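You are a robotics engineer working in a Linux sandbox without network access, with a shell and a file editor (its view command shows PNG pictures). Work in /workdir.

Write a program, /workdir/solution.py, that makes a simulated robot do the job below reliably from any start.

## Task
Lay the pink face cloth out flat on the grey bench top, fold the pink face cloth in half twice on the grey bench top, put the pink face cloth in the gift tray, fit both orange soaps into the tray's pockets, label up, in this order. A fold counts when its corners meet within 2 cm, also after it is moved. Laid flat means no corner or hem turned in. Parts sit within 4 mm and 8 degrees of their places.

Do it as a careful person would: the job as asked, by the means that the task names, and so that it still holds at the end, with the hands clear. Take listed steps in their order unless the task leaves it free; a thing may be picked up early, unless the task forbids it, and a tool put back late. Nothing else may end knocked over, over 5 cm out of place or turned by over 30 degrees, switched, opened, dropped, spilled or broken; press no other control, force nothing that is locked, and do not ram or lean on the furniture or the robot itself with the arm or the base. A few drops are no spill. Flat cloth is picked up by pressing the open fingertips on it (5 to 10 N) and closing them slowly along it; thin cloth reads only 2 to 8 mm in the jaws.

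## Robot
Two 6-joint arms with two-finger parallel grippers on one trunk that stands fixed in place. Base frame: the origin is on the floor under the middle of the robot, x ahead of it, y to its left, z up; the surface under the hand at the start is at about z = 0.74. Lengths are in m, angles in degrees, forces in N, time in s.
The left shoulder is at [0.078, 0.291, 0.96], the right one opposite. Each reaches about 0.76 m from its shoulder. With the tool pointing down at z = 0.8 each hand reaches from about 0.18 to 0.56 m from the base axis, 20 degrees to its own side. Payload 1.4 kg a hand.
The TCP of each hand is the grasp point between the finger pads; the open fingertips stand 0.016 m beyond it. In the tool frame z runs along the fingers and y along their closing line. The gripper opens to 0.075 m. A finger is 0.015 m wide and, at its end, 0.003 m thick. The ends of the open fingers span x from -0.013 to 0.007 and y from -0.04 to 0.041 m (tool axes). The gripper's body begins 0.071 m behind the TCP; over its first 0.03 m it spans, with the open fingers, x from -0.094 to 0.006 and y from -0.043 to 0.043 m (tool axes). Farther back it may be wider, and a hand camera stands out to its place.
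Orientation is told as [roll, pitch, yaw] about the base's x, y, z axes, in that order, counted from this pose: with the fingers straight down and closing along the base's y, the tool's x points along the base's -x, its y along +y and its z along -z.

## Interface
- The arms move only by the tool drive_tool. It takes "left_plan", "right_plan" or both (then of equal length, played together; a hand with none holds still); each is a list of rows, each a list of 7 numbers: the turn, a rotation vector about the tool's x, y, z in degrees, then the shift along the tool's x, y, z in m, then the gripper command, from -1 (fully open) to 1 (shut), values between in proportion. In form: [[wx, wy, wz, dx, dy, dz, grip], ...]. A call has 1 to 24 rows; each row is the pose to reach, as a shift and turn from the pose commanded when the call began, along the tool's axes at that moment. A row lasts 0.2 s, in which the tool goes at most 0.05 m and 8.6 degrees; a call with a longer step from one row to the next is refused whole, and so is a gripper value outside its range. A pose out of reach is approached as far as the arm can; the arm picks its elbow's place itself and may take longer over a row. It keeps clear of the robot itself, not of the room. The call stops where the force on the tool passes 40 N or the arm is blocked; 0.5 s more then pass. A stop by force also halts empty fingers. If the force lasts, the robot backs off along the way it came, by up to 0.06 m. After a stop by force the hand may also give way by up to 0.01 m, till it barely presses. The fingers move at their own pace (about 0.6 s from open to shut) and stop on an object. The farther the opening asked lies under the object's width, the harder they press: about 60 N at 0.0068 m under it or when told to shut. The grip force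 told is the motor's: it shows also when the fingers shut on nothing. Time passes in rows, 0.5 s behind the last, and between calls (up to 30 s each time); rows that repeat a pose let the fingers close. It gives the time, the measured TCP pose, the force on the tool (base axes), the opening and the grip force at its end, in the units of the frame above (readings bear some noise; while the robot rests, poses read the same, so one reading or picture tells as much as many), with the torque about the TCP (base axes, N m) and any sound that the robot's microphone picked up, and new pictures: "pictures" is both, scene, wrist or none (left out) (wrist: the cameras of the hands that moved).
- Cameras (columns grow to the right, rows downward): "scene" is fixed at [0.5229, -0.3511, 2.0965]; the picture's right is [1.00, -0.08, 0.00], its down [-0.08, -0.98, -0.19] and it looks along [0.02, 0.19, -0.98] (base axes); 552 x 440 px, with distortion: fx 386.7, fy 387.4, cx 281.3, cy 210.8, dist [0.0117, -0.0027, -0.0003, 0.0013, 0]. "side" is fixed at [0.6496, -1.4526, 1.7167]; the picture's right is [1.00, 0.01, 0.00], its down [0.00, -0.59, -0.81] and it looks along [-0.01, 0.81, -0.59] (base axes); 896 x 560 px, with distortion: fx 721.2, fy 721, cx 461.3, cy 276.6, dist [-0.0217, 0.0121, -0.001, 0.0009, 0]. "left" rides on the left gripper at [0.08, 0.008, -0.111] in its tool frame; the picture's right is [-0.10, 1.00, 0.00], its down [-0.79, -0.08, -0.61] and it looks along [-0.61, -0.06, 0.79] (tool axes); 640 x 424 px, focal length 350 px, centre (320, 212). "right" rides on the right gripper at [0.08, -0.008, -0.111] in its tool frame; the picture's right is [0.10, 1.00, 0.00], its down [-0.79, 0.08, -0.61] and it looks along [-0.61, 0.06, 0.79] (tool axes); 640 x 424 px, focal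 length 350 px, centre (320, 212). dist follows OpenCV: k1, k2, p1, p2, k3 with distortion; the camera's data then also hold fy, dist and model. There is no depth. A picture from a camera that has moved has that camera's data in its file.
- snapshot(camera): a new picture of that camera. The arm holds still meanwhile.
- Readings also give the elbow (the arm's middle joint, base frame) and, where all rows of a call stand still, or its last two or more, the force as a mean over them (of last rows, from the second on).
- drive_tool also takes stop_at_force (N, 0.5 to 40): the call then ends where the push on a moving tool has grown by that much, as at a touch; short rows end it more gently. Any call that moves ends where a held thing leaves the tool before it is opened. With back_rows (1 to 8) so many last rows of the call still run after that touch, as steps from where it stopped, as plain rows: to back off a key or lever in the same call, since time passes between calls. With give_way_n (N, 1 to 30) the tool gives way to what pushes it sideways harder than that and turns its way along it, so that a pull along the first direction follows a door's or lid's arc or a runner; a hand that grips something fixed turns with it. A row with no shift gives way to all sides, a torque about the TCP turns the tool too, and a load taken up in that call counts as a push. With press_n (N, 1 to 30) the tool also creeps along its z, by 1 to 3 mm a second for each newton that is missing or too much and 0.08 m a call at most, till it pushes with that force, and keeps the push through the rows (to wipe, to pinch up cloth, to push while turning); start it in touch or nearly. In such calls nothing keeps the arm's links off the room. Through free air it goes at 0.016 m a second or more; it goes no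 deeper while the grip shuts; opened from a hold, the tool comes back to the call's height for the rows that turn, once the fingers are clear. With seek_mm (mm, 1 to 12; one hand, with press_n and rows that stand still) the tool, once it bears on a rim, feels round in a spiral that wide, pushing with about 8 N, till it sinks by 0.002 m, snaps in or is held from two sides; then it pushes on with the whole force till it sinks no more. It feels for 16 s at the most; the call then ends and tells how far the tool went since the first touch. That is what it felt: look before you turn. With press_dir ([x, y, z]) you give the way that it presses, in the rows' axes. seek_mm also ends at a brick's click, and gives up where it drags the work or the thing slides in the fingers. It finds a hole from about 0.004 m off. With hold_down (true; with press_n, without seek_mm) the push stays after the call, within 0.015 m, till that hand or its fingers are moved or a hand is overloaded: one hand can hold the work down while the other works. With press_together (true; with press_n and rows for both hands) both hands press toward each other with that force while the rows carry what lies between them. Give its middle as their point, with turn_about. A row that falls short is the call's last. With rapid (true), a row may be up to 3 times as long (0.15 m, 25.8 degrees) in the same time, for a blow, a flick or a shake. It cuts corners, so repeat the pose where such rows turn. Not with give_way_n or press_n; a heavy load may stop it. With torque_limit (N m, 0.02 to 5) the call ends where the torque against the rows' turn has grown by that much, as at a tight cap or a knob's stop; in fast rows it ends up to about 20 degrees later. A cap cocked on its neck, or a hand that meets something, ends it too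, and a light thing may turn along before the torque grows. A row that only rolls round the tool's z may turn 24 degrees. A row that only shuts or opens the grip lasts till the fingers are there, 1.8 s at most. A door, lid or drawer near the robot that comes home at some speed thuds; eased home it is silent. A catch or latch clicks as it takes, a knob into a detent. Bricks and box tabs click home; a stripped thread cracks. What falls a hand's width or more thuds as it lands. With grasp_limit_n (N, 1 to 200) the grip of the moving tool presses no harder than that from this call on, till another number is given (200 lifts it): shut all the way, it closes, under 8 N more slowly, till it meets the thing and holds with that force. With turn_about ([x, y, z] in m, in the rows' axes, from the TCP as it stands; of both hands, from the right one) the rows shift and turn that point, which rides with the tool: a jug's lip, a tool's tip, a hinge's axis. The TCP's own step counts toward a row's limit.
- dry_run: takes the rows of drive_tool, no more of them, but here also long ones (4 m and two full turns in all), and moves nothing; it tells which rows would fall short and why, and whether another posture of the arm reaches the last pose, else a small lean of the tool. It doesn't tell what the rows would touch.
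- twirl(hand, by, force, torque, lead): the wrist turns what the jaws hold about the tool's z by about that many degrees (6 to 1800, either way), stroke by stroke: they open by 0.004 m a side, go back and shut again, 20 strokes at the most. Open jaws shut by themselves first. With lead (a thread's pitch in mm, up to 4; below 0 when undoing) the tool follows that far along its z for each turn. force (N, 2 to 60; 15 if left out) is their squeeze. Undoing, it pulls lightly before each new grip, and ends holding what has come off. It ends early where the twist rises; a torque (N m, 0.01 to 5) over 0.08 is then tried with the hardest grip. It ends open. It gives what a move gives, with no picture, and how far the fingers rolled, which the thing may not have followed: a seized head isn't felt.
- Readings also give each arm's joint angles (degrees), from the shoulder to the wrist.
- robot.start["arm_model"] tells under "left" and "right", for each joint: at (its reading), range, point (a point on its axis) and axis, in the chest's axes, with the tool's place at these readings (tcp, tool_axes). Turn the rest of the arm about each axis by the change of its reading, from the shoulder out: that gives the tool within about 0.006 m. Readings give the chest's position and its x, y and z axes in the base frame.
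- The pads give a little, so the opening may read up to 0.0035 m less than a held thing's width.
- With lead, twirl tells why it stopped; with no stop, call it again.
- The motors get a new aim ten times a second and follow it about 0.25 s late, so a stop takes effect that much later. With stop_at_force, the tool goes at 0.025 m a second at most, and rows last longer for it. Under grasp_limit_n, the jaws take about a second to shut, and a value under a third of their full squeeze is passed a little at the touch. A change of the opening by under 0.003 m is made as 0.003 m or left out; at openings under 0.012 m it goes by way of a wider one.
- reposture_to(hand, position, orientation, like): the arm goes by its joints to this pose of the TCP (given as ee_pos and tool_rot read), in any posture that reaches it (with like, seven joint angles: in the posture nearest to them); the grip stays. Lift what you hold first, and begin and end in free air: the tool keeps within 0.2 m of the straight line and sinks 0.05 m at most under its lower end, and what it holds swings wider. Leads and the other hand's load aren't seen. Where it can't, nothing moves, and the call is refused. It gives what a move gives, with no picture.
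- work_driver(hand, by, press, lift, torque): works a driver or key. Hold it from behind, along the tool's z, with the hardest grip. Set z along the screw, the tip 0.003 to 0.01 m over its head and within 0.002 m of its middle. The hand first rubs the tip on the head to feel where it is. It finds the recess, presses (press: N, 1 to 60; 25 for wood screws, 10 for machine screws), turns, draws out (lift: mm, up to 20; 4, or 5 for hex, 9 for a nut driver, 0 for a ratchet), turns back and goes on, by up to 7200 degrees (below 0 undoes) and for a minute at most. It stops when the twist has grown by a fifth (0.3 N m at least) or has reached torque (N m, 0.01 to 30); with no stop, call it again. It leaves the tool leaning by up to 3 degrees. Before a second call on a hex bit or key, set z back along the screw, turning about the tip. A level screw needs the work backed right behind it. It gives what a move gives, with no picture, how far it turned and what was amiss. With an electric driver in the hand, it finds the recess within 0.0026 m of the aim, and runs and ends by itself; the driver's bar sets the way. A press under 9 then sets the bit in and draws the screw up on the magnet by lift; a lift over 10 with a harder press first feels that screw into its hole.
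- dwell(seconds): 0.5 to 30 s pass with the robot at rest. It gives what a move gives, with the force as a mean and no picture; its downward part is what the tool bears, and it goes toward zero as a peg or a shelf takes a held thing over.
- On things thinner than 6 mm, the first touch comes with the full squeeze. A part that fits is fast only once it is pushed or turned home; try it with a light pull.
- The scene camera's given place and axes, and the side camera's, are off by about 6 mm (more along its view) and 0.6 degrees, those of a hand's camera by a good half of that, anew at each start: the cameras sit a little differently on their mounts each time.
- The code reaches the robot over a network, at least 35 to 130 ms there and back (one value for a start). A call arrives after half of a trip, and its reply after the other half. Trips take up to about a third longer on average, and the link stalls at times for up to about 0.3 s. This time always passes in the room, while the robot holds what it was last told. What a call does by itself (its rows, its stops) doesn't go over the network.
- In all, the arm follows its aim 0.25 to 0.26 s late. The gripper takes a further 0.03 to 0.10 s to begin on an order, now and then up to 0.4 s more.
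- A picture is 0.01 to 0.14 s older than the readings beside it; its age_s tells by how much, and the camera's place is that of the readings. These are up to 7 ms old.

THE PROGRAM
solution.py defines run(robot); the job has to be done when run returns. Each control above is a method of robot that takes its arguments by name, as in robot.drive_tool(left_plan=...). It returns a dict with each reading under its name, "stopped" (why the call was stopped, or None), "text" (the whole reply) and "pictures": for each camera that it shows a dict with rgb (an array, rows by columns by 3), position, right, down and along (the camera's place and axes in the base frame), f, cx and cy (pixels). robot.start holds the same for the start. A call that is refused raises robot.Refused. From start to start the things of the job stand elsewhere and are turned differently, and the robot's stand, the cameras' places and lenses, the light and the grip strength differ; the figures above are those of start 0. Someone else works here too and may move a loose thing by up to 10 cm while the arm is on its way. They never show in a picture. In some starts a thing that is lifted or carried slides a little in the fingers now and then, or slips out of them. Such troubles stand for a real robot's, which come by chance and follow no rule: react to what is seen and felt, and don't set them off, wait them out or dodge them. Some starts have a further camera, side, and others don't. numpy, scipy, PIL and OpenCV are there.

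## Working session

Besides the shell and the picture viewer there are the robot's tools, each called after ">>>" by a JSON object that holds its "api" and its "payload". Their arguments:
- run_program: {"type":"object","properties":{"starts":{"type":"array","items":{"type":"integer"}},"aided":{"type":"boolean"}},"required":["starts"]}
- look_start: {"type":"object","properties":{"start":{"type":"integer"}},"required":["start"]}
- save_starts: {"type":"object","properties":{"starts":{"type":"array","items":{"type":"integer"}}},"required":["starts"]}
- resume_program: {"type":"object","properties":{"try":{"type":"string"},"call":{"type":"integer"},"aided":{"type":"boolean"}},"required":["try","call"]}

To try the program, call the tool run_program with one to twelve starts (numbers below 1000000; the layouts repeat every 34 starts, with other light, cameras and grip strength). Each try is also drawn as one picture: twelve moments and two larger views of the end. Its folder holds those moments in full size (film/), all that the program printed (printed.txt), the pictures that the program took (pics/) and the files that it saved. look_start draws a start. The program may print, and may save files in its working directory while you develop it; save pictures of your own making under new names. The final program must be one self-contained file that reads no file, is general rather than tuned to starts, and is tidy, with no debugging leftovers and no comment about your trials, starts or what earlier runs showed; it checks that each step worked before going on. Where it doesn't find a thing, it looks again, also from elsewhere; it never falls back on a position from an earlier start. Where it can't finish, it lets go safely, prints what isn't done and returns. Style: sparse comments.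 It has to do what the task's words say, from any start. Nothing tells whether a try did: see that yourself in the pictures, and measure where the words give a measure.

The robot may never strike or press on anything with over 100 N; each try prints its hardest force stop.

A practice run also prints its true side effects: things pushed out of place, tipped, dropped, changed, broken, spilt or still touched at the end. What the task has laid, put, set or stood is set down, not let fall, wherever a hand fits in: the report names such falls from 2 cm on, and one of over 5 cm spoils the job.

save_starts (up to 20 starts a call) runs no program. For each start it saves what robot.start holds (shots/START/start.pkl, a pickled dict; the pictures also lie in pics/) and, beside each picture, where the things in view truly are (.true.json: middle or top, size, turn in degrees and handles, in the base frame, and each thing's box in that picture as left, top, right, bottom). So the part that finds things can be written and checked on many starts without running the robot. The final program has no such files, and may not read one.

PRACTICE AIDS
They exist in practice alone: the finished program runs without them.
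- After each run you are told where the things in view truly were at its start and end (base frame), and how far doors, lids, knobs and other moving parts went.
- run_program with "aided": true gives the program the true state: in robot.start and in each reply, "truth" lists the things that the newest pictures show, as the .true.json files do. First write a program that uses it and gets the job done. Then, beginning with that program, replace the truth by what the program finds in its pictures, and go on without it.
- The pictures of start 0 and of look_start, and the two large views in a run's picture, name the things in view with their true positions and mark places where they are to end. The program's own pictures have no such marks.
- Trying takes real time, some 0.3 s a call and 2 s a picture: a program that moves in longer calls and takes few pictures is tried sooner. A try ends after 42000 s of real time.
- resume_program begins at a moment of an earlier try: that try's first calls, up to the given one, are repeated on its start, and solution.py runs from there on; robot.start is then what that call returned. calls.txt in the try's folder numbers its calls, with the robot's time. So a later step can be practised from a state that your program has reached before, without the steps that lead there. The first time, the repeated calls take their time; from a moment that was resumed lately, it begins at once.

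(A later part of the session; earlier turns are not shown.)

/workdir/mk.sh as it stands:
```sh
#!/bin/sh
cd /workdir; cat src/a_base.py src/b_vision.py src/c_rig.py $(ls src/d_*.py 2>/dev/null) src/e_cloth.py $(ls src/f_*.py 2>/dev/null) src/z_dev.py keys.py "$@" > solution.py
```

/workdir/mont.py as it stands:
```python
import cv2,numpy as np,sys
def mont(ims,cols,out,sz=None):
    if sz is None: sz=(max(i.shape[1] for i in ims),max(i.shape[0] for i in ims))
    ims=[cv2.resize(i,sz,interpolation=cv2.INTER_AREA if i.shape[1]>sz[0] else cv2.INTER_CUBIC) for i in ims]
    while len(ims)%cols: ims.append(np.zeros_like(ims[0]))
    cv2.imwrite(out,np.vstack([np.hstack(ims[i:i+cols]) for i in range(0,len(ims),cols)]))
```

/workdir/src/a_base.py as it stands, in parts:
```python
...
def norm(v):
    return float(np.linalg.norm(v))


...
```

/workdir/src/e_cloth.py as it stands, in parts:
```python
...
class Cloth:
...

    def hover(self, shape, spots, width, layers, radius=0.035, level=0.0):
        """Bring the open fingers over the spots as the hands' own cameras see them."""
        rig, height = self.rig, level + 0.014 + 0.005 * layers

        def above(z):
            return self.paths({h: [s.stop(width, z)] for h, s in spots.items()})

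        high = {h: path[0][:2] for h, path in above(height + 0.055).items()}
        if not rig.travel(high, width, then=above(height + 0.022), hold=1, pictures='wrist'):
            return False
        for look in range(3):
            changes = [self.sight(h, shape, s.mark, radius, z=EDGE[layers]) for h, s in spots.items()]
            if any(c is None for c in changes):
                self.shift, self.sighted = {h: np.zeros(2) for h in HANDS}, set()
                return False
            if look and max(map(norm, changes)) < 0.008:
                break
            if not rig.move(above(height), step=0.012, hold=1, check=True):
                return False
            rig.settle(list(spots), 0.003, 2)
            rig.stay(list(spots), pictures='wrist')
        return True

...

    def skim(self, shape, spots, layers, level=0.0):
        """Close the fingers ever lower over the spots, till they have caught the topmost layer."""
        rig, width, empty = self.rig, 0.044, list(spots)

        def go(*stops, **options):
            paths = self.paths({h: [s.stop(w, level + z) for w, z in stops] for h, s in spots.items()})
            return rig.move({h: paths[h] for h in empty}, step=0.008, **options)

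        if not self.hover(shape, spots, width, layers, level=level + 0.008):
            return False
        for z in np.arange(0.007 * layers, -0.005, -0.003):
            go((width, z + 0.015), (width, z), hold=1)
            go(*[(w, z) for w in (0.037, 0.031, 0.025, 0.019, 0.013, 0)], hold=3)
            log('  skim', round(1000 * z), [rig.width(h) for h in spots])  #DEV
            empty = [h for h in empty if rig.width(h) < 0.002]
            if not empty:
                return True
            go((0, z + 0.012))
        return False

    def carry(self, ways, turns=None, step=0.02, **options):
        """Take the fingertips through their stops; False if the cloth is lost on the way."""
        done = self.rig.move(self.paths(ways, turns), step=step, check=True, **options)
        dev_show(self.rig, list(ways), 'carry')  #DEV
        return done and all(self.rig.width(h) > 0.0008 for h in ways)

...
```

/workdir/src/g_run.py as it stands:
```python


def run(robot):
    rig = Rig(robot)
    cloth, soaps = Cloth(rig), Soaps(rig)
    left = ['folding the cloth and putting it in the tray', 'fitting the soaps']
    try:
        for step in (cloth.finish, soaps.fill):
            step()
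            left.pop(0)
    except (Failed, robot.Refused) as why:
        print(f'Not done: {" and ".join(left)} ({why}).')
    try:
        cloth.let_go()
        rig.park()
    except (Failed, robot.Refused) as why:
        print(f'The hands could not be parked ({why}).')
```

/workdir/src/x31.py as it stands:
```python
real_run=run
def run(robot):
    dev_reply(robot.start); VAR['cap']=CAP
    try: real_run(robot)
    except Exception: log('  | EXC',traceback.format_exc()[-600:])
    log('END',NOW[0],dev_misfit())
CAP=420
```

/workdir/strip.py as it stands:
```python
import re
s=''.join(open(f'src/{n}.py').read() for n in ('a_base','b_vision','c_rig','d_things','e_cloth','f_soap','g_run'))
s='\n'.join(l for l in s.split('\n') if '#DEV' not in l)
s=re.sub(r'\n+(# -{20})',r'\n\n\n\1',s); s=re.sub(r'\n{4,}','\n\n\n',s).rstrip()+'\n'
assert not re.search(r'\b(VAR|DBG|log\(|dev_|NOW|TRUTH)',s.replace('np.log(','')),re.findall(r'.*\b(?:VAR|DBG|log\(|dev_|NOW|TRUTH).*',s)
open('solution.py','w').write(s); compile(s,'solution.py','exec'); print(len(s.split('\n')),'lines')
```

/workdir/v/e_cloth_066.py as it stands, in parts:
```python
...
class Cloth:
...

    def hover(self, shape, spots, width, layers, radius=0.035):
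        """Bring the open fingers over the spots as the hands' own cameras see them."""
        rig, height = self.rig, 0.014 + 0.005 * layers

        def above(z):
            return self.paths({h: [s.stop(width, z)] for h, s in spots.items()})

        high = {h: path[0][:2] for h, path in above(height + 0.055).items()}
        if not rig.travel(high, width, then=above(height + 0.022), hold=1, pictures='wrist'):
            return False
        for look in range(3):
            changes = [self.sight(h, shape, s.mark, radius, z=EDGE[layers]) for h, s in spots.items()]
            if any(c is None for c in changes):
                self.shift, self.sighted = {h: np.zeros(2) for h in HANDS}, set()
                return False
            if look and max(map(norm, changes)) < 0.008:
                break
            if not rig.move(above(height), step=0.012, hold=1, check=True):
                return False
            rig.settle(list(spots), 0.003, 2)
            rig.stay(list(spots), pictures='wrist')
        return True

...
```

```bash
cd /workdir && sed -n 255,575p src/e_cloth.py
```

```text
            p, R = rig.arms[hand].goal
            if tips(p, R)[2] > BENCH + 0.045 and 0.0008 < rig.width(hand) < 0.025:
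                paths[hand] = [(*leaning(hand, tips(p, R)[:2], 0.04, R), None)]
        if paths:
            rig.move(paths)
        poses = {h: rig.arms[h].goal for h in HANDS if rig.arms[h].width < 0.025}
        if poses:
            rig.move({h: [(p + f * width / 2 * abs(R[2, 1]) * UP, R, f * width) for f in (0.3, 0.65, 1)]
                      for h, (p, R) in poses.items()}, hold=1)
        rig.rise(HANDS, 0.1)

    def attempt(self, step, *details):
        """Make a step, let go whatever comes of it, and look again."""
        if NOW[0] > VAR['cap']: raise TimeoutError  #DEV
        try:
            step(*details)
        except (Failed, self.rig.robot.Refused) as why:
            print(f'A step was cut short: {why}')
            log('NOTE cut short', why)  #DEV
        self.let_go()
        return self.look()

    # Spreading

    def staleness(self, xy):
        return sum(norm(xy - old) < 0.03 for old in self.tried[-10:] + 4 * self.doubled)

    def hems(self, outline):
        """Pairs of corners that may be the ends of one hem: (doubt, corner, next corner), the likeliest first."""
        corners = [c for c in outline.corners if sum(norm(c.xy - old) < 0.045 for old in self.doubled) < 2]
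        found = []
        for i, a in enumerate(corners):
            for b in (corners[(i + k) % len(corners)] for k in (1, 2, 3)[:len(corners) - 1]):
                length = norm(b.xy - a.xy)
                doubt = (abs(length - CLOTH) + outline.bulge(a, b)
                         + 0.002 * (max(a.angle - 100, 0) + max(b.angle - 100, 0)))
                if doubt < 0.065 and length < CLOTH + 0.02:
                    found.append((1000 * doubt + 5 * (self.staleness(a.xy) + self.staleness(b.xy)), a, b))
        return sorted(found, key=lambda f: f[0])

    def lay_stop(self, hand, x, z):
        return self.place(0.025 + x, SIGN[hand] * (CLOTH / 2 - 0.018)), z

    def hem_holds(self, a, b):
        """Ways for both hands to take a hem by its ends: (cost, spots, orientations at the end)."""
        inward = left_of(unit(b.xy - a.xy))
        for pair, by_edge in itertools.product(((a, b), (b, a)), (True, False)):
            ends, side = dict(zip(HANDS, pair)), unit(pair[0].xy - pair[1].xy)
            square = wrap(bearing(left_of(self.ahead)) - bearing(side))
            if abs(square) > 92:
                continue
            if by_edge:
                places = {h: c.xy - SIGN[h] * 0.018 * side + 0.012 * inward for h, c in ends.items()}
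                options = {h: grasps(h, places[h] + self.shift[h], along(inward, 7), 20) for h in HANDS}
            else:
                places = {h: c.xy + 0.02 * c.inward for h, c in ends.items()}
                options = {h: grasps(h, places[h] + self.shift[h], across(c.inward), 40) for h, c in ends.items()}
            for hand in HANDS:
                xy, z = self.lay_stop(hand, 0, 0)
                finals = [tool(yaw_of(R) + square, 12) for _, R in options[hand]]
                options[hand] = [o for o, R in zip(options[hand], finals)
                                 if abs(wrap(yaw_of(R) - bearing(xy - base_of(hand)[:2]))) < 106]
            found = pair_of_grasps(places, options, 0.025)
            if found:
                cost, turns = found
                spots = {h: Spot(places[h] + 0.016 * inward, c.xy, turns[h], inward) if by_edge
                         else Spot(places[h], c.xy, turns[h]) for h, c in ends.items()}
                cost = (0.2 * cost + 0.1 * abs(square) + 0.5 * max(abs(square) - 68, 0)
                        + (0 if by_edge else 15 + 20 * (pair[0] is b)))
                yield cost, spots, {h: tool(yaw_of(turns[h]) + square, 12) for h in HANDS}

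    def hang_and_lay(self, outline, spots, turns):
        """Lift a hem till the cloth hangs free, then draw it down flat toward the robot."""
        log('LAY', 'corner' if spots['left'].inward is None else 'edge', *[s.mark.round(2) for s in spots.values()])  #DEV

        def ways(*stops):
            return {h: [self.lay_stop(h, share * x, z) for x, z in stops] for h in HANDS}

        share = 1.0
        while share > 0.75 and max(norm(way[0][0] + self.shift[h] - base_of(h)[:2])
                                   for h, way in ways((0.34, 0)).items()) > 0.73:
            share -= 0.02

        self.tried += [s.mark for s in spots.values()]
        if not (self.pinch(outline.points, spots, 0.044)
                and self.carry({h: [(s.at, 0.04)] for h, s in spots.items()}, {h: s.R for h, s in spots.items()})):
            return
        # A thick hold may be a crease and not a corner: it is used only when met for the second time.
        doubled = [h for h in spots if self.rig.width(h) > 0.0056]
        if doubled and not self.doubled:
            log('NOTE doubled')  #DEV
            self.doubled = [spots[h].mark for h in doubled]
            return
        self.doubled = 2 * [self.place(0, SIGN[h] * CLOTH / 2) for h in doubled]
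        if self.carry(ways((0.15, 0.2), (0.26, 0.31), (0.34, 0.295)), turns, 0.03, hold=3):
            self.carry(ways((0.34, 0.275), (0.34, 0.275), (0.25, 0.24), (0.16, 0.165), (0.095, 0.09), (0.06, 0.055),
                            (0.035, 0.032), (0.015, 0.017), (0, 0.008)), turns, 0.12, rapid=True)

    def drags_to_bring(self, outline, a, b):
        """Drags by either end of a hem, costed by how well it then lies for both hands."""
        drags = []
        for corner, other, sign in ((a, b, 1), (b, a, -1)):
            for x in np.arange(0.0, 0.26, 0.03):
                for y in np.arange(-0.13, 0.2, 0.03):
                    to = self.place(x, y)
                    swing, buckle = swing_of(corner.xy, outline.centre, to)
                    if buckle < 20 and norm(to - corner.xy) > 0.05:
                        end = to + rz(math.radians(swing))[:2, :2] @ (other.xy - corner.xy)
                        cost = (norm(to - self.place(0.04, 0.13 * sign)) ** 2
                                + norm(end - self.place(0.04, -0.13 * sign)) ** 2
                                + 20 * min((end - self.near) @ self.ahead + 0.03, 0) ** 2)
                        drags.append((cost + 0.01 * self.staleness(corner.xy) + 0.001 * buckle, corner, to))
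        return drags

    def drags_to_open(self, outline):
        """Long outward drags, by the corners that look most like the cloth's own."""
        drags = []
        for corner in outline.corners:
            for x, y, cost in ((-0.03, 0.12, 0), (-0.03, 0.04, 3), (0, -0.12, 15), (0.24, 0.17, 45), (0.2, -0.1, 55)):
                to = self.place(x, y)
                way = to - corner.xy
                if norm(way) > 0.08:
                    cost += (2 * max(corner.angle - 100, 0) + 15 * self.staleness(corner.xy)
                             + 20 * unit(way) @ corner.inward + 250 * (corner.xy - outline.centre) @ self.ahead
                             + 200 * max(0.23 - norm(way), 0) + 1.5 * swing_of(corner.xy, outline.centre, to)[1])
                    drags.append((cost, corner, to))
        return drags

    def within_reach(self, drags):
        """For each corner its cheapest drag that a hand can make: (hand, spot, where to)."""
        options, done = {}, set()
        for _, corner, to in sorted(drags, key=lambda d: d[0]):
            at = corner.xy + 0.02 * corner.inward
            if corner not in options:
                options[corner] = [(*o, h) for h in HANDS
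                                   for o in grasps(h, at + self.shift[h], across(corner.inward), 60)[:1]]
            usable = [o for o in options[corner] if norm(to - base_of(o[2])[:2]) < 0.62]
            if usable and corner not in done:
                done.add(corner)
                _, R, hand = min(usable, key=lambda o: o[0])
                yield hand, Spot(at, corner.xy, R), to

    def drag(self, outline, hand, spot, to):
        self.tried.append(spot.mark)
        log('PULL', hand, spot.mark, to)  #DEV
        if self.pinch(outline.points, {hand: spot}, 0.044, 3):
            way, azimuth = to - spot.mark, bearing(to - base_of(hand)[:2])
            yaw = wrap(yaw_of(spot.R) - azimuth) + swing_of(spot.mark, outline.centre, to)[0]
            if self.carry({hand: [(spot.at + 0.15 * way, 0.04)]}, {hand: spot.R}, 0.03):
                self.doubled = []
                self.carry({hand: [(spot.at + 0.9 * way, 0.025), (spot.at + way, 0.007)]},
                           {hand: tool(azimuth + np.clip(yaw, -95, 95))}, 0.03)

    def shake_out(self, outline):
        """Lift the cloth by one point till it hangs free, and draw it down over the work area."""
        holds = []
        for corner, depth in itertools.product(outline.corners, (0.025, 0.045, 0.07)):
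            at = corner.xy + depth * corner.inward
            inside, outside = -self.overhang(at), (abs(self.in_tray(at)) - TRAY[:2]).max()
            for hand in HANDS if max(inside, outside) > 0.033 else ():
                holds += [(cost + 600 * depth + 25 * self.staleness(corner.xy), hand, Spot(at, corner.xy, R), inside > 0)
                          for cost, R in grasps(hand, at + self.shift[hand], across(corner.inward), 60)[:1]]
        if not holds:
            raise Failed('no hand can pinch the cloth')
        _, hand, spot, on_bed = min(holds, key=lambda h: h[0])
        log('SHAKE', hand, spot.at, on_bed)  #DEV
        self.tried.append(spot.mark)
        self.doubled = []
        base, near = base_of(hand)[:2], self.place(0, 0.05 * SIGN[hand] - 0.03)
        far = near + 0.22 * self.ahead
        far = base + min(norm(far - base), 0.62) * unit(far - base)
        turn = {hand: tool(bearing(far - base))}
        if (self.pinch(outline.points, {hand: spot}, 0.044, 3, level=BED_LEVEL * on_bed)
                and self.carry({hand: [(spot.at, 0.1)]}, {hand: spot.R})
                and self.carry({hand: [(spot.at, 0.33), (far, 0.4)]}, turn, 0.035, hold=4)):
            self.carry({hand: [(far, 0.3), ((far + near) / 2, 0.1), (near, 0.025), (near, 0.007)]}, turn, 0.035)

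    def moves(self, outline):
        """The moves that may spread the cloth further, the best first."""
        hems = self.hems(outline) if outline.area > 0.56 * CLOTH ** 2 else []
        holds = [(doubt + cost, *hold) for doubt, *hem in hems[:4] for cost, *hold in self.hem_holds(*hem)]
        log('  holds', [round(h[0]) for h in holds], [round(h[0]) for h in hems])  #DEV
        for cost, *hold in sorted(holds, key=lambda h: h[0])[:3]:
            if cost < hems[0][0] + 55:
                yield self.hang_and_lay, *hold
        for drags in [self.drags_to_bring(outline, *hem[1:]) for hem in hems[:1]] + [self.drags_to_open(outline)]:
            for drag in self.within_reach(drags):
                yield self.drag, *drag
        yield self.shake_out,

    def spread(self, outline, tangled):
        """Work on the cloth till it lies flat where both hands can fold it."""
        stuck, best, idle = 0, 0.0, 6 * tangled
        for _ in range(40):
            if outline.is_flat() and self.near_corners(outline):
                return outline
            if outline.area > best + 0.002:
                best, idle = outline.area, idle * (not best)
            if idle > 5 or self.touches_tray(outline):
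                moves, best, idle = [(self.shake_out,)], 0.0, -1
            else:
                moves = list(itertools.islice(self.moves(outline), stuck // 2 + 1))
            move, *details = moves[stuck // 2 % len(moves)]
            before, outline = outline, self.attempt(move, outline, *details)
            stuck, idle = stuck + 1 if outline.is_like(before) else 0, idle + 1
        raise Failed('the cloth does not lie flat')

    # Folding

    def frame_of(self, outline, ahead=None):
        """The outline's corners, near left, near right, far right, far left, and its axes."""
        quad = outline.quad()
        quad = np.roll(quad, -int(np.argmin((quad + np.roll(quad, -1, 0)) @ (self.ahead if ahead is None else ahead))), 0)
        return quad, unit(quad[2] + quad[3] - quad[0] - quad[1]), unit(quad[0] + quad[3] - quad[1] - quad[2])

    def steady(self, hand, *poses, least=-12):
        """Orientations of one pitch for the fingertips at places (xy, yaw, roll), or None."""
        for pitch in sorted(range(least, 45, 2), key=abs):
            turns = [tool(yaw, pitch, roll) for _, yaw, roll in poses]
            places = [xy + self.shift[hand] for xy, *_ in poses]
            if all(reaches(hand, over(xy + k * unit(xy - base_of(hand)[:2]), z, R), R)
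                   for xy, R in zip(places, turns) for k, z in ((-0.006, -0.02), (0.012, 0), (0.012, 0.04))):
                return turns
        return None

    def near_corners(self, outline):
        """The pinches for the first fold, if the flat cloth lies well for it."""
        quad, u, v = self.frame_of(outline)
        if norm((quad[0] + quad[1]) / 2 - self.near) > 0.07 or u @ self.ahead < 0.95:
            return None
        spots = {}
        for hand, corner in zip(HANDS, quad):
            s = SIGN[hand]
            at, yaw = corner - s * 0.022 * v + 0.036 * u, bearing(-s * v)
            turns = self.steady(hand, (at - 0.019 * u, yaw, s * 5), (corner - s * 0.022 * v + 0.13 * u, yaw, 0), least=14)
            if not turns:
                return None
            spots[hand] = Spot(at, corner, turns[1], u, 0.003)
        return spots

    def unroll(self, pins, level, width, rock=0.0, sweep=0.0, draw=0.0):
        """Undo a pinch: one finger pins the layers down while the other lets their edge out.

        The pinning finger leaves by a `sweep` over the edge, which lays it down if it still stands.
        """
        def stop(spot, w, z, out):
            xy, *rest = spot.stop(w, z, rock * w)
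            return xy + (draw * np.clip((w - 0.014) / 0.035, 0, 1) - out * sweep) * spot.inward, *rest

        def stops(*steps):
            return {h: [stop(s, w, self.floor[h] + level + z, out) for w, z, out in steps] for h, s in pins.items()}

        widths = np.linspace(0.014, width, math.ceil((width - 0.014) / 0.009) + 1)
        self.carry(stops(*[(w, 0, 0) for w in widths]), hold=1)
        dev_phase(self, 'open', len(pins) % 2 + 1)  #DEV
        self.carry(stops((width, 0.009, 0), (width, 0.018, 0.1), (width, 0.025, 0.8), (width, 0.047, 1)))
        dev_phase(self, 'swept', len(pins) % 2 + 1)  #DEV

    def spans(self, hands, way, layers):
        """The length of the fold's lower part as each hand sees it, or None."""
        spans = []
        for hand in hands:
            out = left_of(way) * SIGN[hand]
            heights = self.lift[hand] + self.floor[hand] + np.array([0.001 + 0.004 * layers, 0.011 * layers])
            spans.append(span_of(self.rig.hand_view(hand), tips(*self.rig.pose(hand))[:2], way, out, heights))
        log('  SPAN', [s and round(1000 * s, 1) for s in spans], 0)  #DEV
        return None if None in spans else np.array(spans)

    def lay_on(self, shape, marks, ends, turns, way, layers, stages):
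        """Bring held edges down on `ends` by sight, steeply so that nothing slides, and let them unroll.

        Each stage is (stops, search, trust, spans, gains). The cameras look along the hem and judge that
        distance poorly, so it counts only by a share. The crease is steered to `spans` from the far edge.
        The gains are for its place, for its slant, and for taking back what earlier stages have pulled.
        """
        rig, start, side, ends, pulled = self.rig, dict(self.shift), left_of(way), dict(ends), 0.0

        def approach(*stops, **options):
            return self.carry({h: [(xy - x * way, self.floor[h] + z) for x, z in stops] for h, xy in ends.items()},
                              turns, 0.015, hold=1, **options)

        for stops, search, trust, wanted, gains in stages:
            if not approach(*stops):
                break
            if search < 0.03:
                rig.settle(list(ends), 0.002, 2)
            rig.stay(list(ends), pictures='wrist')
            before = dict(self.shift)
            for hand in ends:
                self.sight(hand, shape, marks[hand], 0.022, search, self.floor[hand] + EDGE[layers] + 0.001)
            seen = np.array([self.shift[h] - start[h] for h in ends])
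            # Where the lower layer has swung round, the upper one unrolls aslant.
            swing = (seen[0] - seen[1]) @ way + 0.021 if len(seen) > 1 else 0.0
            aside = trust * np.clip(seen.mean(0) @ side + 0.22 * swing, -0.025, 0.025)
            log('  ASIDE', round(1000 * swing), (seen @ side * 1000).round(), round(1000 * aside))  #DEV
            for hand, change in zip(ends, seen):
                self.shift[hand] = self.shift[hand] + (aside - change @ side) * side
            spans = self.spans(ends, way, layers) if wanted else None
            if spans is not None and abs(spans - wanted).max() < 0.025:
                lag, moved = spans - wanted, np.mean([self.shift[h] - before[h] for h in ends], 0) @ way
                pull = gains[0] * lag.mean() - moved - gains[2] * pulled
                slant, pulled = gains[1] * np.clip(lag[0] - lag[-1], -0.01, 0.01), pulled + pull
                ends = {h: xy + (pull + SIGN[h] * slant) * way - 0.3 * slant * side for h, xy in ends.items()}
            dev_track('lay', self, *VAR['uv'])  #DEV
        else:
            level = 0.003 + 0.005 * layers
            pins = {h: Spot(xy - 0.003 * way, None, tool(yaw_of(turns[h]), pitch_of(turns[h])), -way)
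                    for h, xy in ends.items()}
            if approach((0.005, 0.018 + 0.008 * layers), (0, 0.004 + 0.008 * layers)):
                dev_phase(self, 'low', layers)  #DEV
                self.carry({h: [(*s.stop(0.006, self.floor[h] + level)[:2], None, s.R)] for h, s in pins.items()},
                           None, 0.008, hold=1)
                dev_phase(self, 'pin', layers)  #DEV
                self.unroll(pins, level, 0.04 + 0.006 * layers, -0.3, 0.03 * (layers == 1))
        self.shift = start

    def first_fold(self, outline):
        """Lift the near hem till the rest has slid closer, then lay it on the far hem."""
        log('FOLD1')  #DEV
        quad, u, v = self.frame_of(outline)
        dev_order(quad); VAR['uv'] = u, v  #DEV
```

```bash
cd /workdir && cp src/e_cloth.py v/e_cloth_075.py && cp v/e_cloth_072.py src/e_cloth.py && python3 - <<'E'
import re
s=open('src/e_cloth.py').read()
a=s.index('    def skim('); b=s.index('    def carry(')
s=s[:a]+s[b:]
s=s.replace("def hover(self, shape, spots, width, layers, radius=0.035, level=0.0):","def hover(self, shape, spots, width, layers, radius=0.035):")
s=s.replace("rig, height = self.rig, level + 0.014 + 0.005 * layers","rig, height = self.rig, 0.014 + 0.005 * layers")
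open('src/e_cloth.py','w').write(s)
print(re.findall(r'.*hover\(.*',s))
E
./mk.sh src/g_run.py src/x31.py && W=0.0104 SEQ="[0,1,2,3,4,4,6]" timeout 500 python3 fake.py 4 | tail -3; grep EXC -A12 log.txt; python3 strip.py; cp solution.py v/final_076.py; python3 -m pyflakes solution.py 2>&1 | head; grep -n "open(\|truth\|pickle" solution.py
```

```text
['    def hover(self, shape, spots, width, layers, radius=0.035):', '            if not self.hover(shape, spots, width, layers):', "            if not self.hover(quad, {'left': spot}, 0.053, 4, 0.03):", '        if (self.hover(quad, {hand: Spot(at, at, turns[0])}, 0.056, 4, 0.07)']
Not done: fitting the soaps (a soap is not to be seen).
4 285.3999999999998
1824 lines
python3.13: No module named pyflakes
1247:    def drags_to_open(self, outline):
1315:        for drags in [self.drags_to_bring(outline, *hem[1:]) for hem in hems[:1]] + [self.drags_to_open(outline)]:
```

>>> {"api": "run_program", "payload": {"starts": [228,229,230,231,232,233,234,235,236,237,238,239]}}

```text
start 228: the program ran to its end; ended at 530 s after 353 calls; force stops 0; side effects: none; picture: runs/076_start228/film.png
truly, at the start (base frame, m): pink face cloth middle [0.573, 0.309, 0.758], its own corners [[0.562, 0.331, 0.743], [0.447, 0.269, 0.745], [0.499, 0.247, 0.765], [0.663, 0.266, 0.744]], 37% lying open; grey bench top top [0.545, -0.08, 0.74], turned -90.0 degrees; gift tray top [0.516, -0.122, 0.745], turned -164.0 degrees; wooden gift tray middle [0.487, -0.13, 0.756], turned -164.0 degrees; lemongrass guest soap middle [0.232, -0.165, 0.754], turned -91.0 degrees; lemongrass guest soap middle [0.231, -0.243, 0.754], turned -91.0 degrees; white soap tray middle [0.232, -0.204, 0.744], turned -91.0 degrees
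truly, at the end (base frame, m): pink face cloth middle [0.525, -0.143, 0.763], its own corners [[0.609, -0.172, 0.752], [0.602, -0.176, 0.748], [0.596, -0.153, 0.75], [0.614, -0.163, 0.773]], 24% lying open; grey bench top top [0.545, -0.08, 0.74], turned -90.0 degrees; gift tray top [0.516, -0.122, 0.745], turned -164.0 degrees; wooden gift tray middle [0.487, -0.131, 0.756], turned -164.0 degrees; lemongrass guest soap middle [0.379, -0.114, 0.771], turned -74.0 degrees; lemongrass guest soap middle [0.403, -0.202, 0.771], turned -74.0 degrees; white soap tray middle [0.232, -0.204, 0.744], turned -91.0 degrees

start 229: the program ran to its end; ended at 316 s after 235 calls; force stops 0; side effects: none; picture: runs/076_start229/film.png
truly, at the start (base frame, m): pink face cloth middle [0.635, 0.331, 0.757], its own corners [[0.621, 0.352, 0.743], [0.517, 0.279, 0.745], [0.607, 0.216, 0.743], [0.739, 0.304, 0.743]], 42% lying open; grey bench top top [0.545, -0.08, 0.74], turned -90.0 degrees; gift tray top [0.494, -0.245, 0.745], turned -176.0 degrees; wooden gift tray middle [0.463, -0.247, 0.756], turned -176.0 degrees; lemongrass guest soap middle [0.246, -0.183, 0.754], turned -88.0 degrees; lemongrass guest soap middle [0.249, -0.261, 0.754], turned -88.0 degrees; white soap tray middle [0.247, -0.222, 0.744], turned -88.0 degrees
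truly, at the end (base frame, m): pink face cloth middle [0.495, -0.267, 0.758], its own corners [[0.559, -0.312, 0.773], [0.565, -0.327, 0.757], [0.565, -0.327, 0.749], [0.561, -0.318, 0.748]], 26% lying open; grey bench top top [0.545, -0.08, 0.74], turned -90.0 degrees; gift tray top [0.494, -0.245, 0.745], turned -176.0 degrees; wooden gift tray middle [0.464, -0.247, 0.756], turned -176.0 degrees; lemongrass guest soap middle [0.367, -0.299, 0.771], turned 93.0 degrees; lemongrass guest soap middle [0.361, -0.208, 0.771], turned 94.0 degrees; white soap tray middle [0.247, -0.222, 0.744], turned -88.0 degrees

start 230: the program ran to its end; ended at 1377 s after 907 calls; force stops 0; side effects: none; picture: runs/076_start230/film.png
truly, at the start (base frame, m): pink face cloth middle [0.571, 0.231, 0.758], its own corners [[0.551, 0.254, 0.743], [0.446, 0.227, 0.745], [0.48, 0.222, 0.762], [0.642, 0.149, 0.743]], 35% lying open; grey bench top top [0.545, -0.18, 0.74], turned -90.0 degrees; gift tray top [0.415, -0.39, 0.745], turned 76.0 degrees; wooden gift tray middle [0.422, -0.36, 0.756], turned 76.0 degrees; lemongrass guest soap middle [0.237, -0.279, 0.754], turned -95.0 degrees; lemongrass guest soap middle [0.231, -0.356, 0.754], turned -95.0 degrees; white soap tray middle [0.234, -0.317, 0.744], turned -95.0 degrees
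truly, at the end (base frame, m): pink face cloth middle [0.379, 0.146, 0.749], its own corners [[0.475, 0.287, 0.746], [0.35, 0.235, 0.746], [0.289, 0.105, 0.75], [0.304, 0.147, 0.743]], 49% lying open; grey bench top top [0.545, -0.18, 0.74], turned -90.0 degrees; gift tray top [0.415, -0.39, 0.745], turned 76.0 degrees; wooden gift tray middle [0.422, -0.36, 0.756], turned 76.0 degrees; lemongrass guest soap middle [0.237, -0.279, 0.754], turned -95.0 degrees; lemongrass guest soap middle [0.231, -0.356, 0.754], turned -95.0 degrees; white soap tray middle [0.234, -0.317, 0.744], turned -95.0 degrees
Not done: folding the cloth and putting it in the tray and fitting the soaps (the cloth does not lie flat).

start 231: the program ran to its end; ended at 290 s after 219 calls; force stops 0; side effects: none; picture: runs/076_start231/film.png
truly, at the start (base frame, m): pink face cloth middle [0.587, 0.232, 0.757], its own corners [[0.579, 0.258, 0.743], [0.461, 0.209, 0.75], [0.521, 0.136, 0.751], [0.679, 0.175, 0.743]], 41% lying open; grey bench top top [0.545, -0.18, 0.74], turned -90.0 degrees; gift tray top [0.47, -0.244, 0.745], turned -113.0 degrees; wooden gift tray middle [0.458, -0.272, 0.756], turned -113.0 degrees; lemongrass guest soap middle [0.231, -0.26, 0.754], turned -83.0 degrees; lemongrass guest soap middle [0.241, -0.337, 0.754], turned -83.0 degrees; white soap tray middle [0.236, -0.299, 0.744], turned -83.0 degrees
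truly, at the end (base frame, m): pink face cloth middle [0.471, -0.269, 0.76], its own corners [[0.524, -0.332, 0.768], [0.52, -0.346, 0.757], [0.515, -0.346, 0.748], [0.514, -0.335, 0.748]], 25% lying open; grey bench top top [0.545, -0.18, 0.74], turned -90.0 degrees; gift tray top [0.47, -0.244, 0.745], turned -113.0 degrees; wooden gift tray middle [0.458, -0.272, 0.756], turned -113.0 degrees; lemongrass guest soap middle [0.461, -0.381, 0.771], turned 157.0 degrees; lemongrass guest soap middle [0.377, -0.347, 0.771], turned 157.0 degrees; white soap tray middle [0.236, -0.299, 0.744], turned -83.0 degrees

start 232: the program ran to its end; ended at 858 s after 650 calls; force stops 0; side effects: none; picture: runs/076_start232/film.png
truly, at the start (base frame, m): pink face cloth middle [0.61, 0.4, 0.758], its own corners [[0.602, 0.426, 0.743], [0.483, 0.389, 0.745], [0.523, 0.35, 0.76], [0.684, 0.328, 0.743]], 38% lying open; grey bench top top [0.645, -0.03, 0.74], turned -90.0 degrees; gift tray top [0.567, -0.256, 0.745], turned 106.0 degrees; wooden gift tray middle [0.558, -0.226, 0.756], turned 106.0 degrees; lemongrass guest soap middle [0.345, -0.107, 0.754], turned -92.0 degrees; lemongrass guest soap middle [0.342, -0.185, 0.754], turned -92.0 degrees; white soap tray middle [0.344, -0.146, 0.744], turned -92.0 degrees
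truly, at the end (base frame, m): pink face cloth middle [0.554, -0.267, 0.761], its own corners [[0.529, -0.346, 0.767], [0.518, -0.347, 0.756], [0.521, -0.347, 0.748], [0.541, -0.353, 0.748]], 25% lying open; grey bench top top [0.645, -0.03, 0.74], turned -90.0 degrees; gift tray top [0.566, -0.256, 0.745], turned 107.0 degrees; wooden gift tray middle [0.557, -0.226, 0.756], turned 107.0 degrees; lemongrass guest soap middle [0.573, -0.117, 0.771], turned 16.0 degrees; lemongrass guest soap middle [0.485, -0.144, 0.771], turned 17.0 degrees; white soap tray middle [0.343, -0.145, 0.744], turned -93.0 degrees

start 233: the program ran to its end; ended at 309 s after 222 calls; force stops 0; side effects: none; picture: runs/076_start233/film.png
truly, at the start (base frame, m): pink face cloth middle [0.549, 0.19, 0.758], its own corners [[0.549, 0.216, 0.742], [0.422, 0.211, 0.745], [0.452, 0.161, 0.76], [0.607, 0.104, 0.743]], 39% lying open; grey bench top top [0.545, -0.23, 0.74], turned -90.0 degrees; gift tray top [0.42, -0.467, 0.745], turned 90.0 degrees; wooden gift tray middle [0.42, -0.436, 0.756], turned 90.0 degrees; lemongrass guest soap middle [0.249, -0.308, 0.754], turned -114.0 degrees; lemongrass guest soap middle [0.217, -0.379, 0.754], turned -114.0 degrees; white soap tray middle [0.233, -0.344, 0.744], turned -114.0 degrees
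truly, at the end (base frame, m): pink face cloth middle [0.428, -0.497, 0.761], its own corners [[0.495, -0.539, 0.767], [0.487, -0.556, 0.766], [0.493, -0.556, 0.754], [0.492, -0.559, 0.748]], 24% lying open; grey bench top top [0.545, -0.23, 0.74], turned -90.0 degrees; gift tray top [0.42, -0.467, 0.745], turned 90.0 degrees; wooden gift tray middle [0.421, -0.436, 0.756], turned 90.0 degrees; lemongrass guest soap middle [0.468, -0.335, 0.771], turned 0.0 degrees; lemongrass guest soap middle [0.375, -0.336, 0.771], turned 0.0 degrees; white soap tray middle [0.233, -0.344, 0.744], turned -114.0 degrees

start 234: the program ran to its end; ended at 329 s after 238 calls; force stops 0; side effects: none; picture: runs/076_start234/film.png
truly, at the start (base frame, m): pink face cloth middle [0.565, 0.276, 0.757], its own corners [[0.559, 0.306, 0.743], [0.438, 0.279, 0.747], [0.476, 0.211, 0.751], [0.64, 0.2, 0.743]], 41% lying open; grey bench top top [0.545, -0.18, 0.74], turned -90.0 degrees; gift tray top [0.459, -0.402, 0.745], turned 103.0 degrees; wooden gift tray middle [0.452, -0.372, 0.756], turned 103.0 degrees; lemongrass guest soap middle [0.229, -0.265, 0.754], turned -77.0 degrees; lemongrass guest soap middle [0.246, -0.341, 0.754], turned -77.0 degrees; white soap tray middle [0.238, -0.303, 0.744], turned -77.0 degrees
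truly, at the end (base frame, m): pink face cloth middle [0.448, -0.409, 0.759], its own corners [[0.422, -0.492, 0.77], [0.403, -0.488, 0.752], [0.417, -0.487, 0.75], [0.428, -0.488, 0.748]], 26% lying open; grey bench top top [0.545, -0.18, 0.74], turned -90.0 degrees; gift tray top [0.458, -0.402, 0.745], turned 103.0 degrees; wooden gift tray middle [0.451, -0.372, 0.756], turned 103.0 degrees; lemongrass guest soap middle [0.474, -0.265, 0.771], turned 14.0 degrees; lemongrass guest soap middle [0.385, -0.286, 0.771], turned 13.0 degrees; white soap tray middle [0.238, -0.303, 0.744], turned -77.0 degrees

start 235: the program ran to its end; ended at 398 s after 287 calls; force stops 0; side effects: none; picture: runs/076_start235/film.png
truly, at the start (base frame, m): pink face cloth middle [0.588, 0.396, 0.757], its own corners [[0.589, 0.424, 0.743], [0.459, 0.42, 0.745], [0.491, 0.345, 0.756], [0.653, 0.316, 0.743]], 40% lying open; grey bench top top [0.545, -0.03, 0.74], turned -90.0 degrees; gift tray top [0.466, -0.112, 0.745], turned -106.0 degrees; wooden gift tray middle [0.458, -0.142, 0.756], turned -106.0 degrees; lemongrass guest soap middle [0.251, -0.133, 0.754], turned -98.0 degrees; lemongrass guest soap middle [0.24, -0.21, 0.754], turned -98.0 degrees; white soap tray middle [0.246, -0.171, 0.744], turned -98.0 degrees
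truly, at the end (base frame, m): pink face cloth middle [0.463, -0.13, 0.759], its own corners [[0.522, -0.189, 0.77], [0.516, -0.205, 0.759], [0.511, -0.205, 0.754], [0.513, -0.194, 0.748]], 25% lying open; grey bench top top [0.545, -0.03, 0.74], turned -90.0 degrees; gift tray top [0.466, -0.112, 0.745], turned -106.0 degrees; wooden gift tray middle [0.458, -0.142, 0.756], turned -106.0 degrees; lemongrass guest soap middle [0.475, -0.25, 0.771], turned 164.0 degrees; lemongrass guest soap middle [0.386, -0.226, 0.771], turned 164.0 degrees; white soap tray middle [0.246, -0.171, 0.744], turned -98.0 degrees

start 236: the program ran to its end; ended at 317 s after 225 calls; force stops 0; side effects: none; picture: runs/076_start236/film.png
truly, at the start (base frame, m): pink face cloth middle [0.489, 0.306, 0.755], its own corners [[0.485, 0.336, 0.742], [0.363, 0.337, 0.748], [0.398, 0.206, 0.743], [0.558, 0.219, 0.743]], 48% lying open; grey bench top top [0.545, -0.13, 0.74], turned -90.0 degrees; gift tray top [0.511, -0.253, 0.745], turned 162.0 degrees; wooden gift tray middle [0.481, -0.243, 0.756], turned 162.0 degrees; lemongrass guest soap middle [0.251, -0.226, 0.754], turned -94.0 degrees; lemongrass guest soap middle [0.246, -0.304, 0.754], turned -94.0 degrees; white soap tray middle [0.248, -0.265, 0.744], turned -94.0 degrees
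truly, at the end (base frame, m): pink face cloth middle [0.509, -0.279, 0.76], its own corners [[0.559, -0.349, 0.768], [0.557, -0.357, 0.763], [0.552, -0.355, 0.748], [0.559, -0.345, 0.748]], 24% lying open; grey bench top top [0.545, -0.13, 0.74], turned -90.0 degrees; gift tray top [0.511, -0.253, 0.745], turned 163.0 degrees; wooden gift tray middle [0.481, -0.244, 0.756], turned 163.0 degrees; lemongrass guest soap middle [0.372, -0.258, 0.771], turned -107.0 degrees; lemongrass guest soap middle [0.399, -0.17, 0.771], turned -107.0 degrees; white soap tray middle [0.248, -0.265, 0.744], turned -94.0 degrees

start 237: the program ran to its end; ended at 1034 s after 708 calls; force stops 0; side effects: none; picture: runs/076_start237/film.png
truly, at the start (base frame, m): pink face cloth middle [0.558, 0.271, 0.756], its own corners [[0.548, 0.295, 0.743], [0.43, 0.263, 0.745], [0.481, 0.191, 0.752], [0.643, 0.202, 0.743]], 40% lying open; grey bench top top [0.545, -0.13, 0.74], turned -90.0 degrees; gift tray top [0.461, -0.246, 0.745], turned -119.0 degrees; wooden gift tray middle [0.445, -0.273, 0.756], turned -119.0 degrees; lemongrass guest soap middle [0.232, -0.236, 0.754], turned -103.0 degrees; lemongrass guest soap middle [0.214, -0.312, 0.754], turned -103.0 degrees; white soap tray middle [0.223, -0.274, 0.744], turned -103.0 degrees
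truly, at the end (base frame, m): pink face cloth middle [0.458, -0.263, 0.762], its own corners [[0.49, -0.341, 0.764], [0.48, -0.348, 0.762], [0.491, -0.345, 0.748], [0.489, -0.34, 0.775]], 24% lying open; grey bench top top [0.545, -0.13, 0.74], turned -90.0 degrees; gift tray top [0.461, -0.247, 0.745], turned -120.0 degrees; wooden gift tray middle [0.445, -0.274, 0.756], turned -120.0 degrees; lemongrass guest soap middle [0.436, -0.385, 0.771], turned 150.0 degrees; lemongrass guest soap middle [0.356, -0.339, 0.771], turned 150.0 degrees; white soap tray middle [0.223, -0.274, 0.744], turned -103.0 degrees

start 238: the program ran to its end; ended at 297 s after 230 calls; force stops 0; side effects: none; picture: runs/076_start238/film.png
truly, at the start (base frame, m): pink face cloth middle [0.621, 0.231, 0.757], its own corners [[0.614, 0.257, 0.742], [0.493, 0.218, 0.745], [0.547, 0.137, 0.75], [0.703, 0.164, 0.743]], 41% lying open; grey bench top top [0.595, -0.13, 0.74], turned -90.0 degrees; gift tray top [0.548, -0.199, 0.745], turned 151.0 degrees; wooden gift tray middle [0.521, -0.184, 0.756], turned 151.0 degrees; lemongrass guest soap middle [0.28, -0.236, 0.754], turned -98.0 degrees; lemongrass guest soap middle [0.269, -0.313, 0.754], turned -98.0 degrees; white soap tray middle [0.275, -0.274, 0.744], turned -98.0 degrees
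truly, at the end (base frame, m): pink face cloth middle [0.543, -0.218, 0.759], its own corners [[0.574, -0.295, 0.772], [0.572, -0.298, 0.765], [0.556, -0.308, 0.749], [0.57, -0.304, 0.748]], 26% lying open; grey bench top top [0.595, -0.13, 0.74], turned -90.0 degrees; gift tray top [0.548, -0.199, 0.745], turned 151.0 degrees; wooden gift tray middle [0.521, -0.184, 0.756], turned 151.0 degrees; lemongrass guest soap middle [0.412, -0.177, 0.771], turned -119.0 degrees; lemongrass guest soap middle [0.456, -0.095, 0.771], turned -119.0 degrees; white soap tray middle [0.275, -0.274, 0.744], turned -98.0 degrees

start 239: the program ran to its end; ended at 2226 s after 1620 calls; force stops 0; side effects: none; picture: runs/076_start239/film.png
truly, at the start (base frame, m): pink face cloth middle [0.524, 0.221, 0.757], its own corners [[0.512, 0.242, 0.743], [0.402, 0.179, 0.75], [0.48, 0.116, 0.748], [0.617, 0.178, 0.743]], 40% lying open; grey bench top top [0.545, -0.18, 0.74], turned -90.0 degrees; gift tray top [0.403, -0.285, 0.745], turned -84.0 degrees; wooden gift tray middle [0.406, -0.315, 0.756], turned -84.0 degrees; lemongrass guest soap middle [0.24, -0.281, 0.754], turned -90.0 degrees; lemongrass guest soap middle [0.24, -0.359, 0.754], turned -90.0 degrees; white soap tray middle [0.24, -0.32, 0.744], turned -90.0 degrees
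truly, at the end (base frame, m): pink face cloth middle [0.403, -0.299, 0.76], its own corners [[0.475, -0.348, 0.755], [0.486, -0.34, 0.759], [0.475, -0.331, 0.772], [0.468, -0.342, 0.748]], 26% lying open; grey bench top top [0.545, -0.18, 0.74], turned -90.0 degrees; gift tray top [0.403, -0.285, 0.745], turned -84.0 degrees; wooden gift tray middle [0.407, -0.315, 0.756], turned -84.0 degrees; lemongrass guest soap middle [0.464, -0.409, 0.771], turned -173.0 degrees; lemongrass guest soap middle [0.372, -0.42, 0.771], turned -174.0 degrees; white soap tray middle [0.24, -0.32, 0.744], turned -90.0 degrees
```

```bash
cd /workdir && ls runs/076_start230 && cat > gap.py <<'E'
import sys,re,json,itertools,numpy as np
rows={228:[[0.609,-0.172,0.752],[0.602,-0.176,0.748],[0.596,-0.153,0.75],[0.614,-0.163,0.773]],
229:[[0.559,-0.312,0.773],[0.565,-0.327,0.757],[0.565,-0.327,0.749],[0.561,-0.318,0.748]],
231:[[0.524,-0.332,0.768],[0.52,-0.346,0.757],[0.515,-0.346,0.748],[0.514,-0.335,0.748]],
232:[[0.529,-0.346,0.767],[0.518,-0.347,0.756],[0.521,-0.347,0.748],[0.541,-0.353,0.748]],
233:[[0.495,-0.539,0.767],[0.487,-0.556,0.766],[0.493,-0.556,0.754],[0.492,-0.559,0.748]],
234:[[0.422,-0.492,0.77],[0.403,-0.488,0.752],[0.417,-0.487,0.75],[0.428,-0.488,0.748]],
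235:[[0.522,-0.189,0.77],[0.516,-0.205,0.759],[0.511,-0.205,0.754],[0.513,-0.194,0.748]],
236:[[0.559,-0.349,0.768],[0.557,-0.357,0.763],[0.552,-0.355,0.748],[0.559,-0.345,0.748]],
237:[[0.49,-0.341,0.764],[0.48,-0.348,0.762],[0.491,-0.345,0.748],[0.489,-0.34,0.775]],
238:[[0.574,-0.295,0.772],[0.572,-0.298,0.765],[0.556,-0.308,0.749],[0.57,-0.304,0.748]],
239:[[0.475,-0.348,0.755],[0.486,-0.34,0.759],[0.475,-0.331,0.772],[0.468,-0.342,0.748]]}
for k,c in rows.items():
    c=np.array(c)*1000
    print(k,'xy',round(max(np.linalg.norm(a[:2]-b[:2]) for a,b in itertools.combinations(c,2)),1),'3d',round(max(np.linalg.norm(a-b) for a,b in itertools.combinations(c,2)),1))
E
python3 gap.py; cat runs/076_start230/printed.txt; cat runs/076_start239/printed.txt; cat runs/076_start237/printed.txt; cat runs/076_start232/printed.txt
```

```text
calls.txt
film
film.png
pics
printed.txt
solution.py
228 xy 23.8 3d 30.9
229 xy 16.2 3d 28.9
231 xy 16.6 3d 26.0
232 xy 23.8 3d 25.1
233 xy 20.2 3d 27.7
234 xy 25.0 3d 26.5
235 xy 19.4 3d 25.2
236 xy 12.2 3d 22.0
237 xy 12.2 3d 27.5
238 xy 22.2 3d 32.0
239 xy 18.1 3d 27.3
Not done: folding the cloth and putting it in the tray and fitting the soaps (the cloth does not lie flat).
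```

View /workdir/runs/076_start230/film.png

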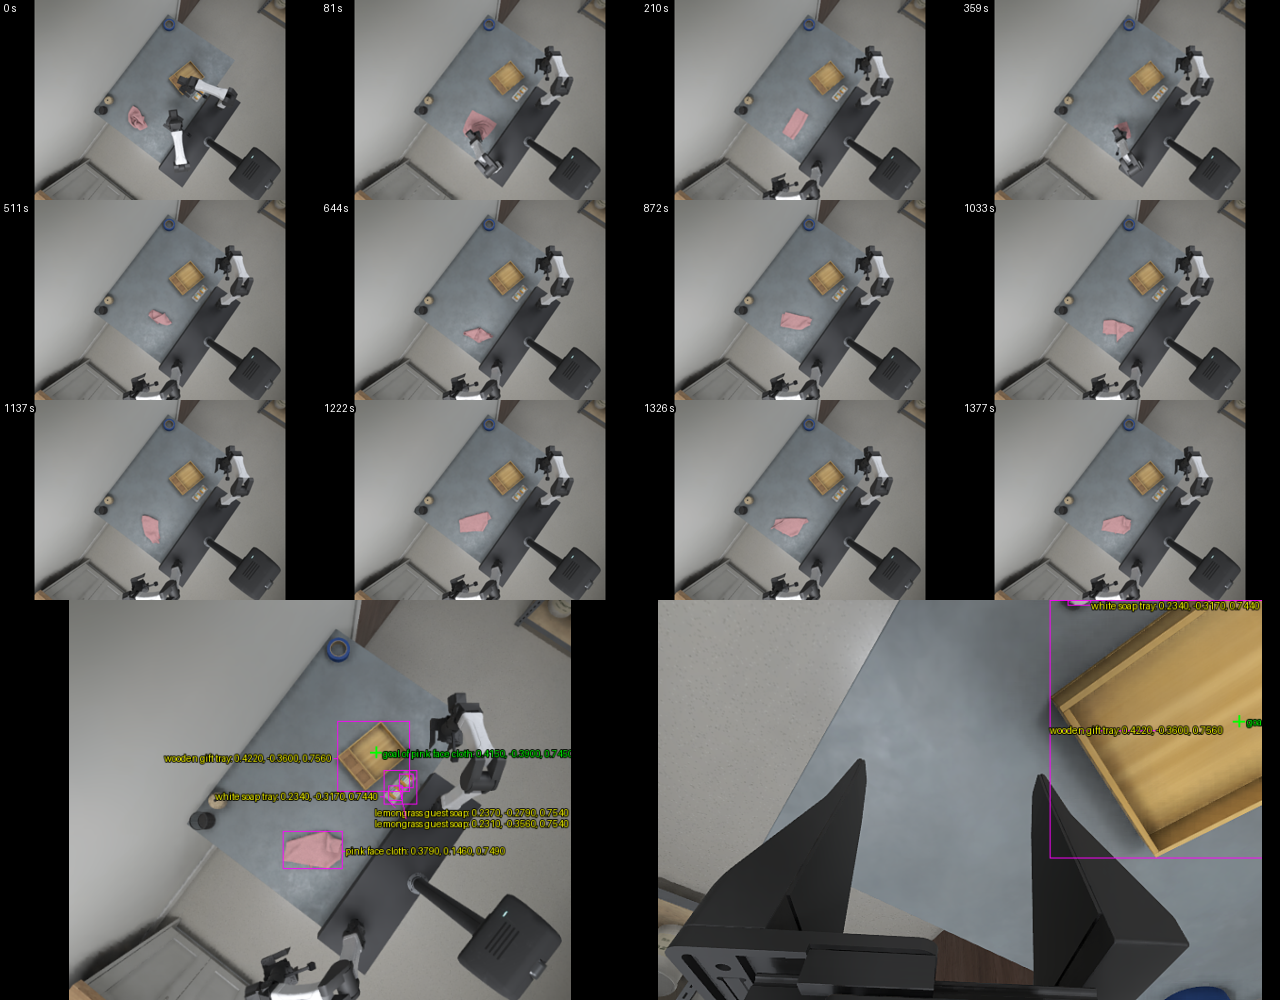

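```bash
cd /workdir && cat mm.py && ls runs/076_start230/pics | head -150 | tr '\n' ' ' && head -20 runs/076_start230/calls.txt
```

```text
import cv2,sys
from mont import mont
ims=[]
for a in sys.argv[2:]:
    run,*ns=a.split(',')
    for n in ns:
        import glob
        f=glob.glob(f'runs/{run}/pics/{n}*.png')[0]; im=cv2.imread(f)
        if 'scene' in f:
            import numpy as np
            h=cv2.cvtColor(im,cv2.COLOR_BGR2LAB)[...,1].astype(int); h=cv2.blur(h.astype(np.float32),(15,15)); y,x=np.unravel_index(h.argmax(),h.shape)
            im=cv2.resize(cv2.getRectSubPix(im,(150,100),(float(x),float(y))),(640,424),interpolation=cv2.INTER_CUBIC)
        elif 'side' not in f: im=im[::-1,::-1].copy()
        cv2.putText(im,run[4:]+' '+n,(3,24),0,0.8,(0,0,255),2); ims.append(im)
mont(ims,int(sys.argv[1]),'v/m0.png',(400,265))
000_left.json 000_left.png 000_right.json 000_right.png 000_scene.json 000_scene.png 000_side.json 000_side.png 003_scene.json 003_scene.png 005_left.json 005_left.png 009_left.json 009_left.png 022_scene.json 022_scene.png 024_left.json 024_left.png 029_left.json 029_left.png 042_scene.json 042_scene.png 044_left.json 044_left.png 049_left.json 049_left.png 062_scene.json 062_scene.png 066_left.json 066_left.png 070_left.json 070_left.png 083_scene.json 083_scene.png 085_left.json 085_left.png 085_right.json 085_right.png 090_left.json 090_left.png 090_right.json 090_right.png 096_left.json 096_left.png 096_right.json 096_right.png 100_left.json 100_left.png 100_right.json 100_right.png 117_scene.json 117_scene.png 120_left.json 120_left.png 120_right.json 120_right.png 126_left.json 126_left.png 126_right.json 126_right.png 131_left.json 131_left.png 131_right.json 131_right.png 138_left.json 138_left.png 138_right.json 138_right.png 141_left.json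 141_left.png 141_right.json 141_right.png 145_left.json 145_left.png 145_right.json 145_right.png 150_left.json 150_left.png 150_right.json 150_right.png 154_left.json 154_left.png 154_right.json 154_right.png 168_scene.json 168_scene.png 170_left.json 170_left.png 173_left.json 173_left.png 175_left.json 175_left.png 181_left.json 181_left.png 183_left.json 183_left.png 187_left.json 187_left.png 192_left.json 192_left.png 201_left.json 201_left.png 204_left.json 204_left.png 208_left.json 208_left.png 221_scene.json 221_scene.png 223_right.json 223_right.png 225_right.json 225_right.png 228_right.json 228_right.png 234_right.json 234_right.png 240_scene.json 240_scene.png 252_scene.json 252_scene.png 254_right.json 254_right.png 258_right.json 258_right.png 275_scene.json 275_scene.png 277_left.json 277_left.png 280_left.json 280_left.png 292_scene.json 292_scene.png 294_left.json 294_left.png 297_left.json 297_left.png 309_scene.json 309_scene.png 311_left.json 311_left.png 314_left.json 314_left.png 326_scene.json 326_scene.png 328_left.json 328_left.png 331_left.json 331_left.png 342_scene.json 342_scene.png 1 0.2 s dry_run
2 3.7 s drive_tool
3 3.8 s snapshot
4 4.3 s dry_run
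5 7.9 s drive_tool
6 8.0 s dry_run
7 9.2 s drive_tool
8 9.9 s drive_tool
9 11.3 s drive_tool
10 20.1 s drive_tool
11 20.1 s dry_run
12 21.3 s drive_tool
13 21.3 s dry_run
14 23.1 s drive_tool
15 24.4 s drive_tool
16 25.8 s drive_tool
17 25.8 s dry_run
18 28.0 s drive_tool
19 28.0 s snapshot
20 28.7 s dry_run
```

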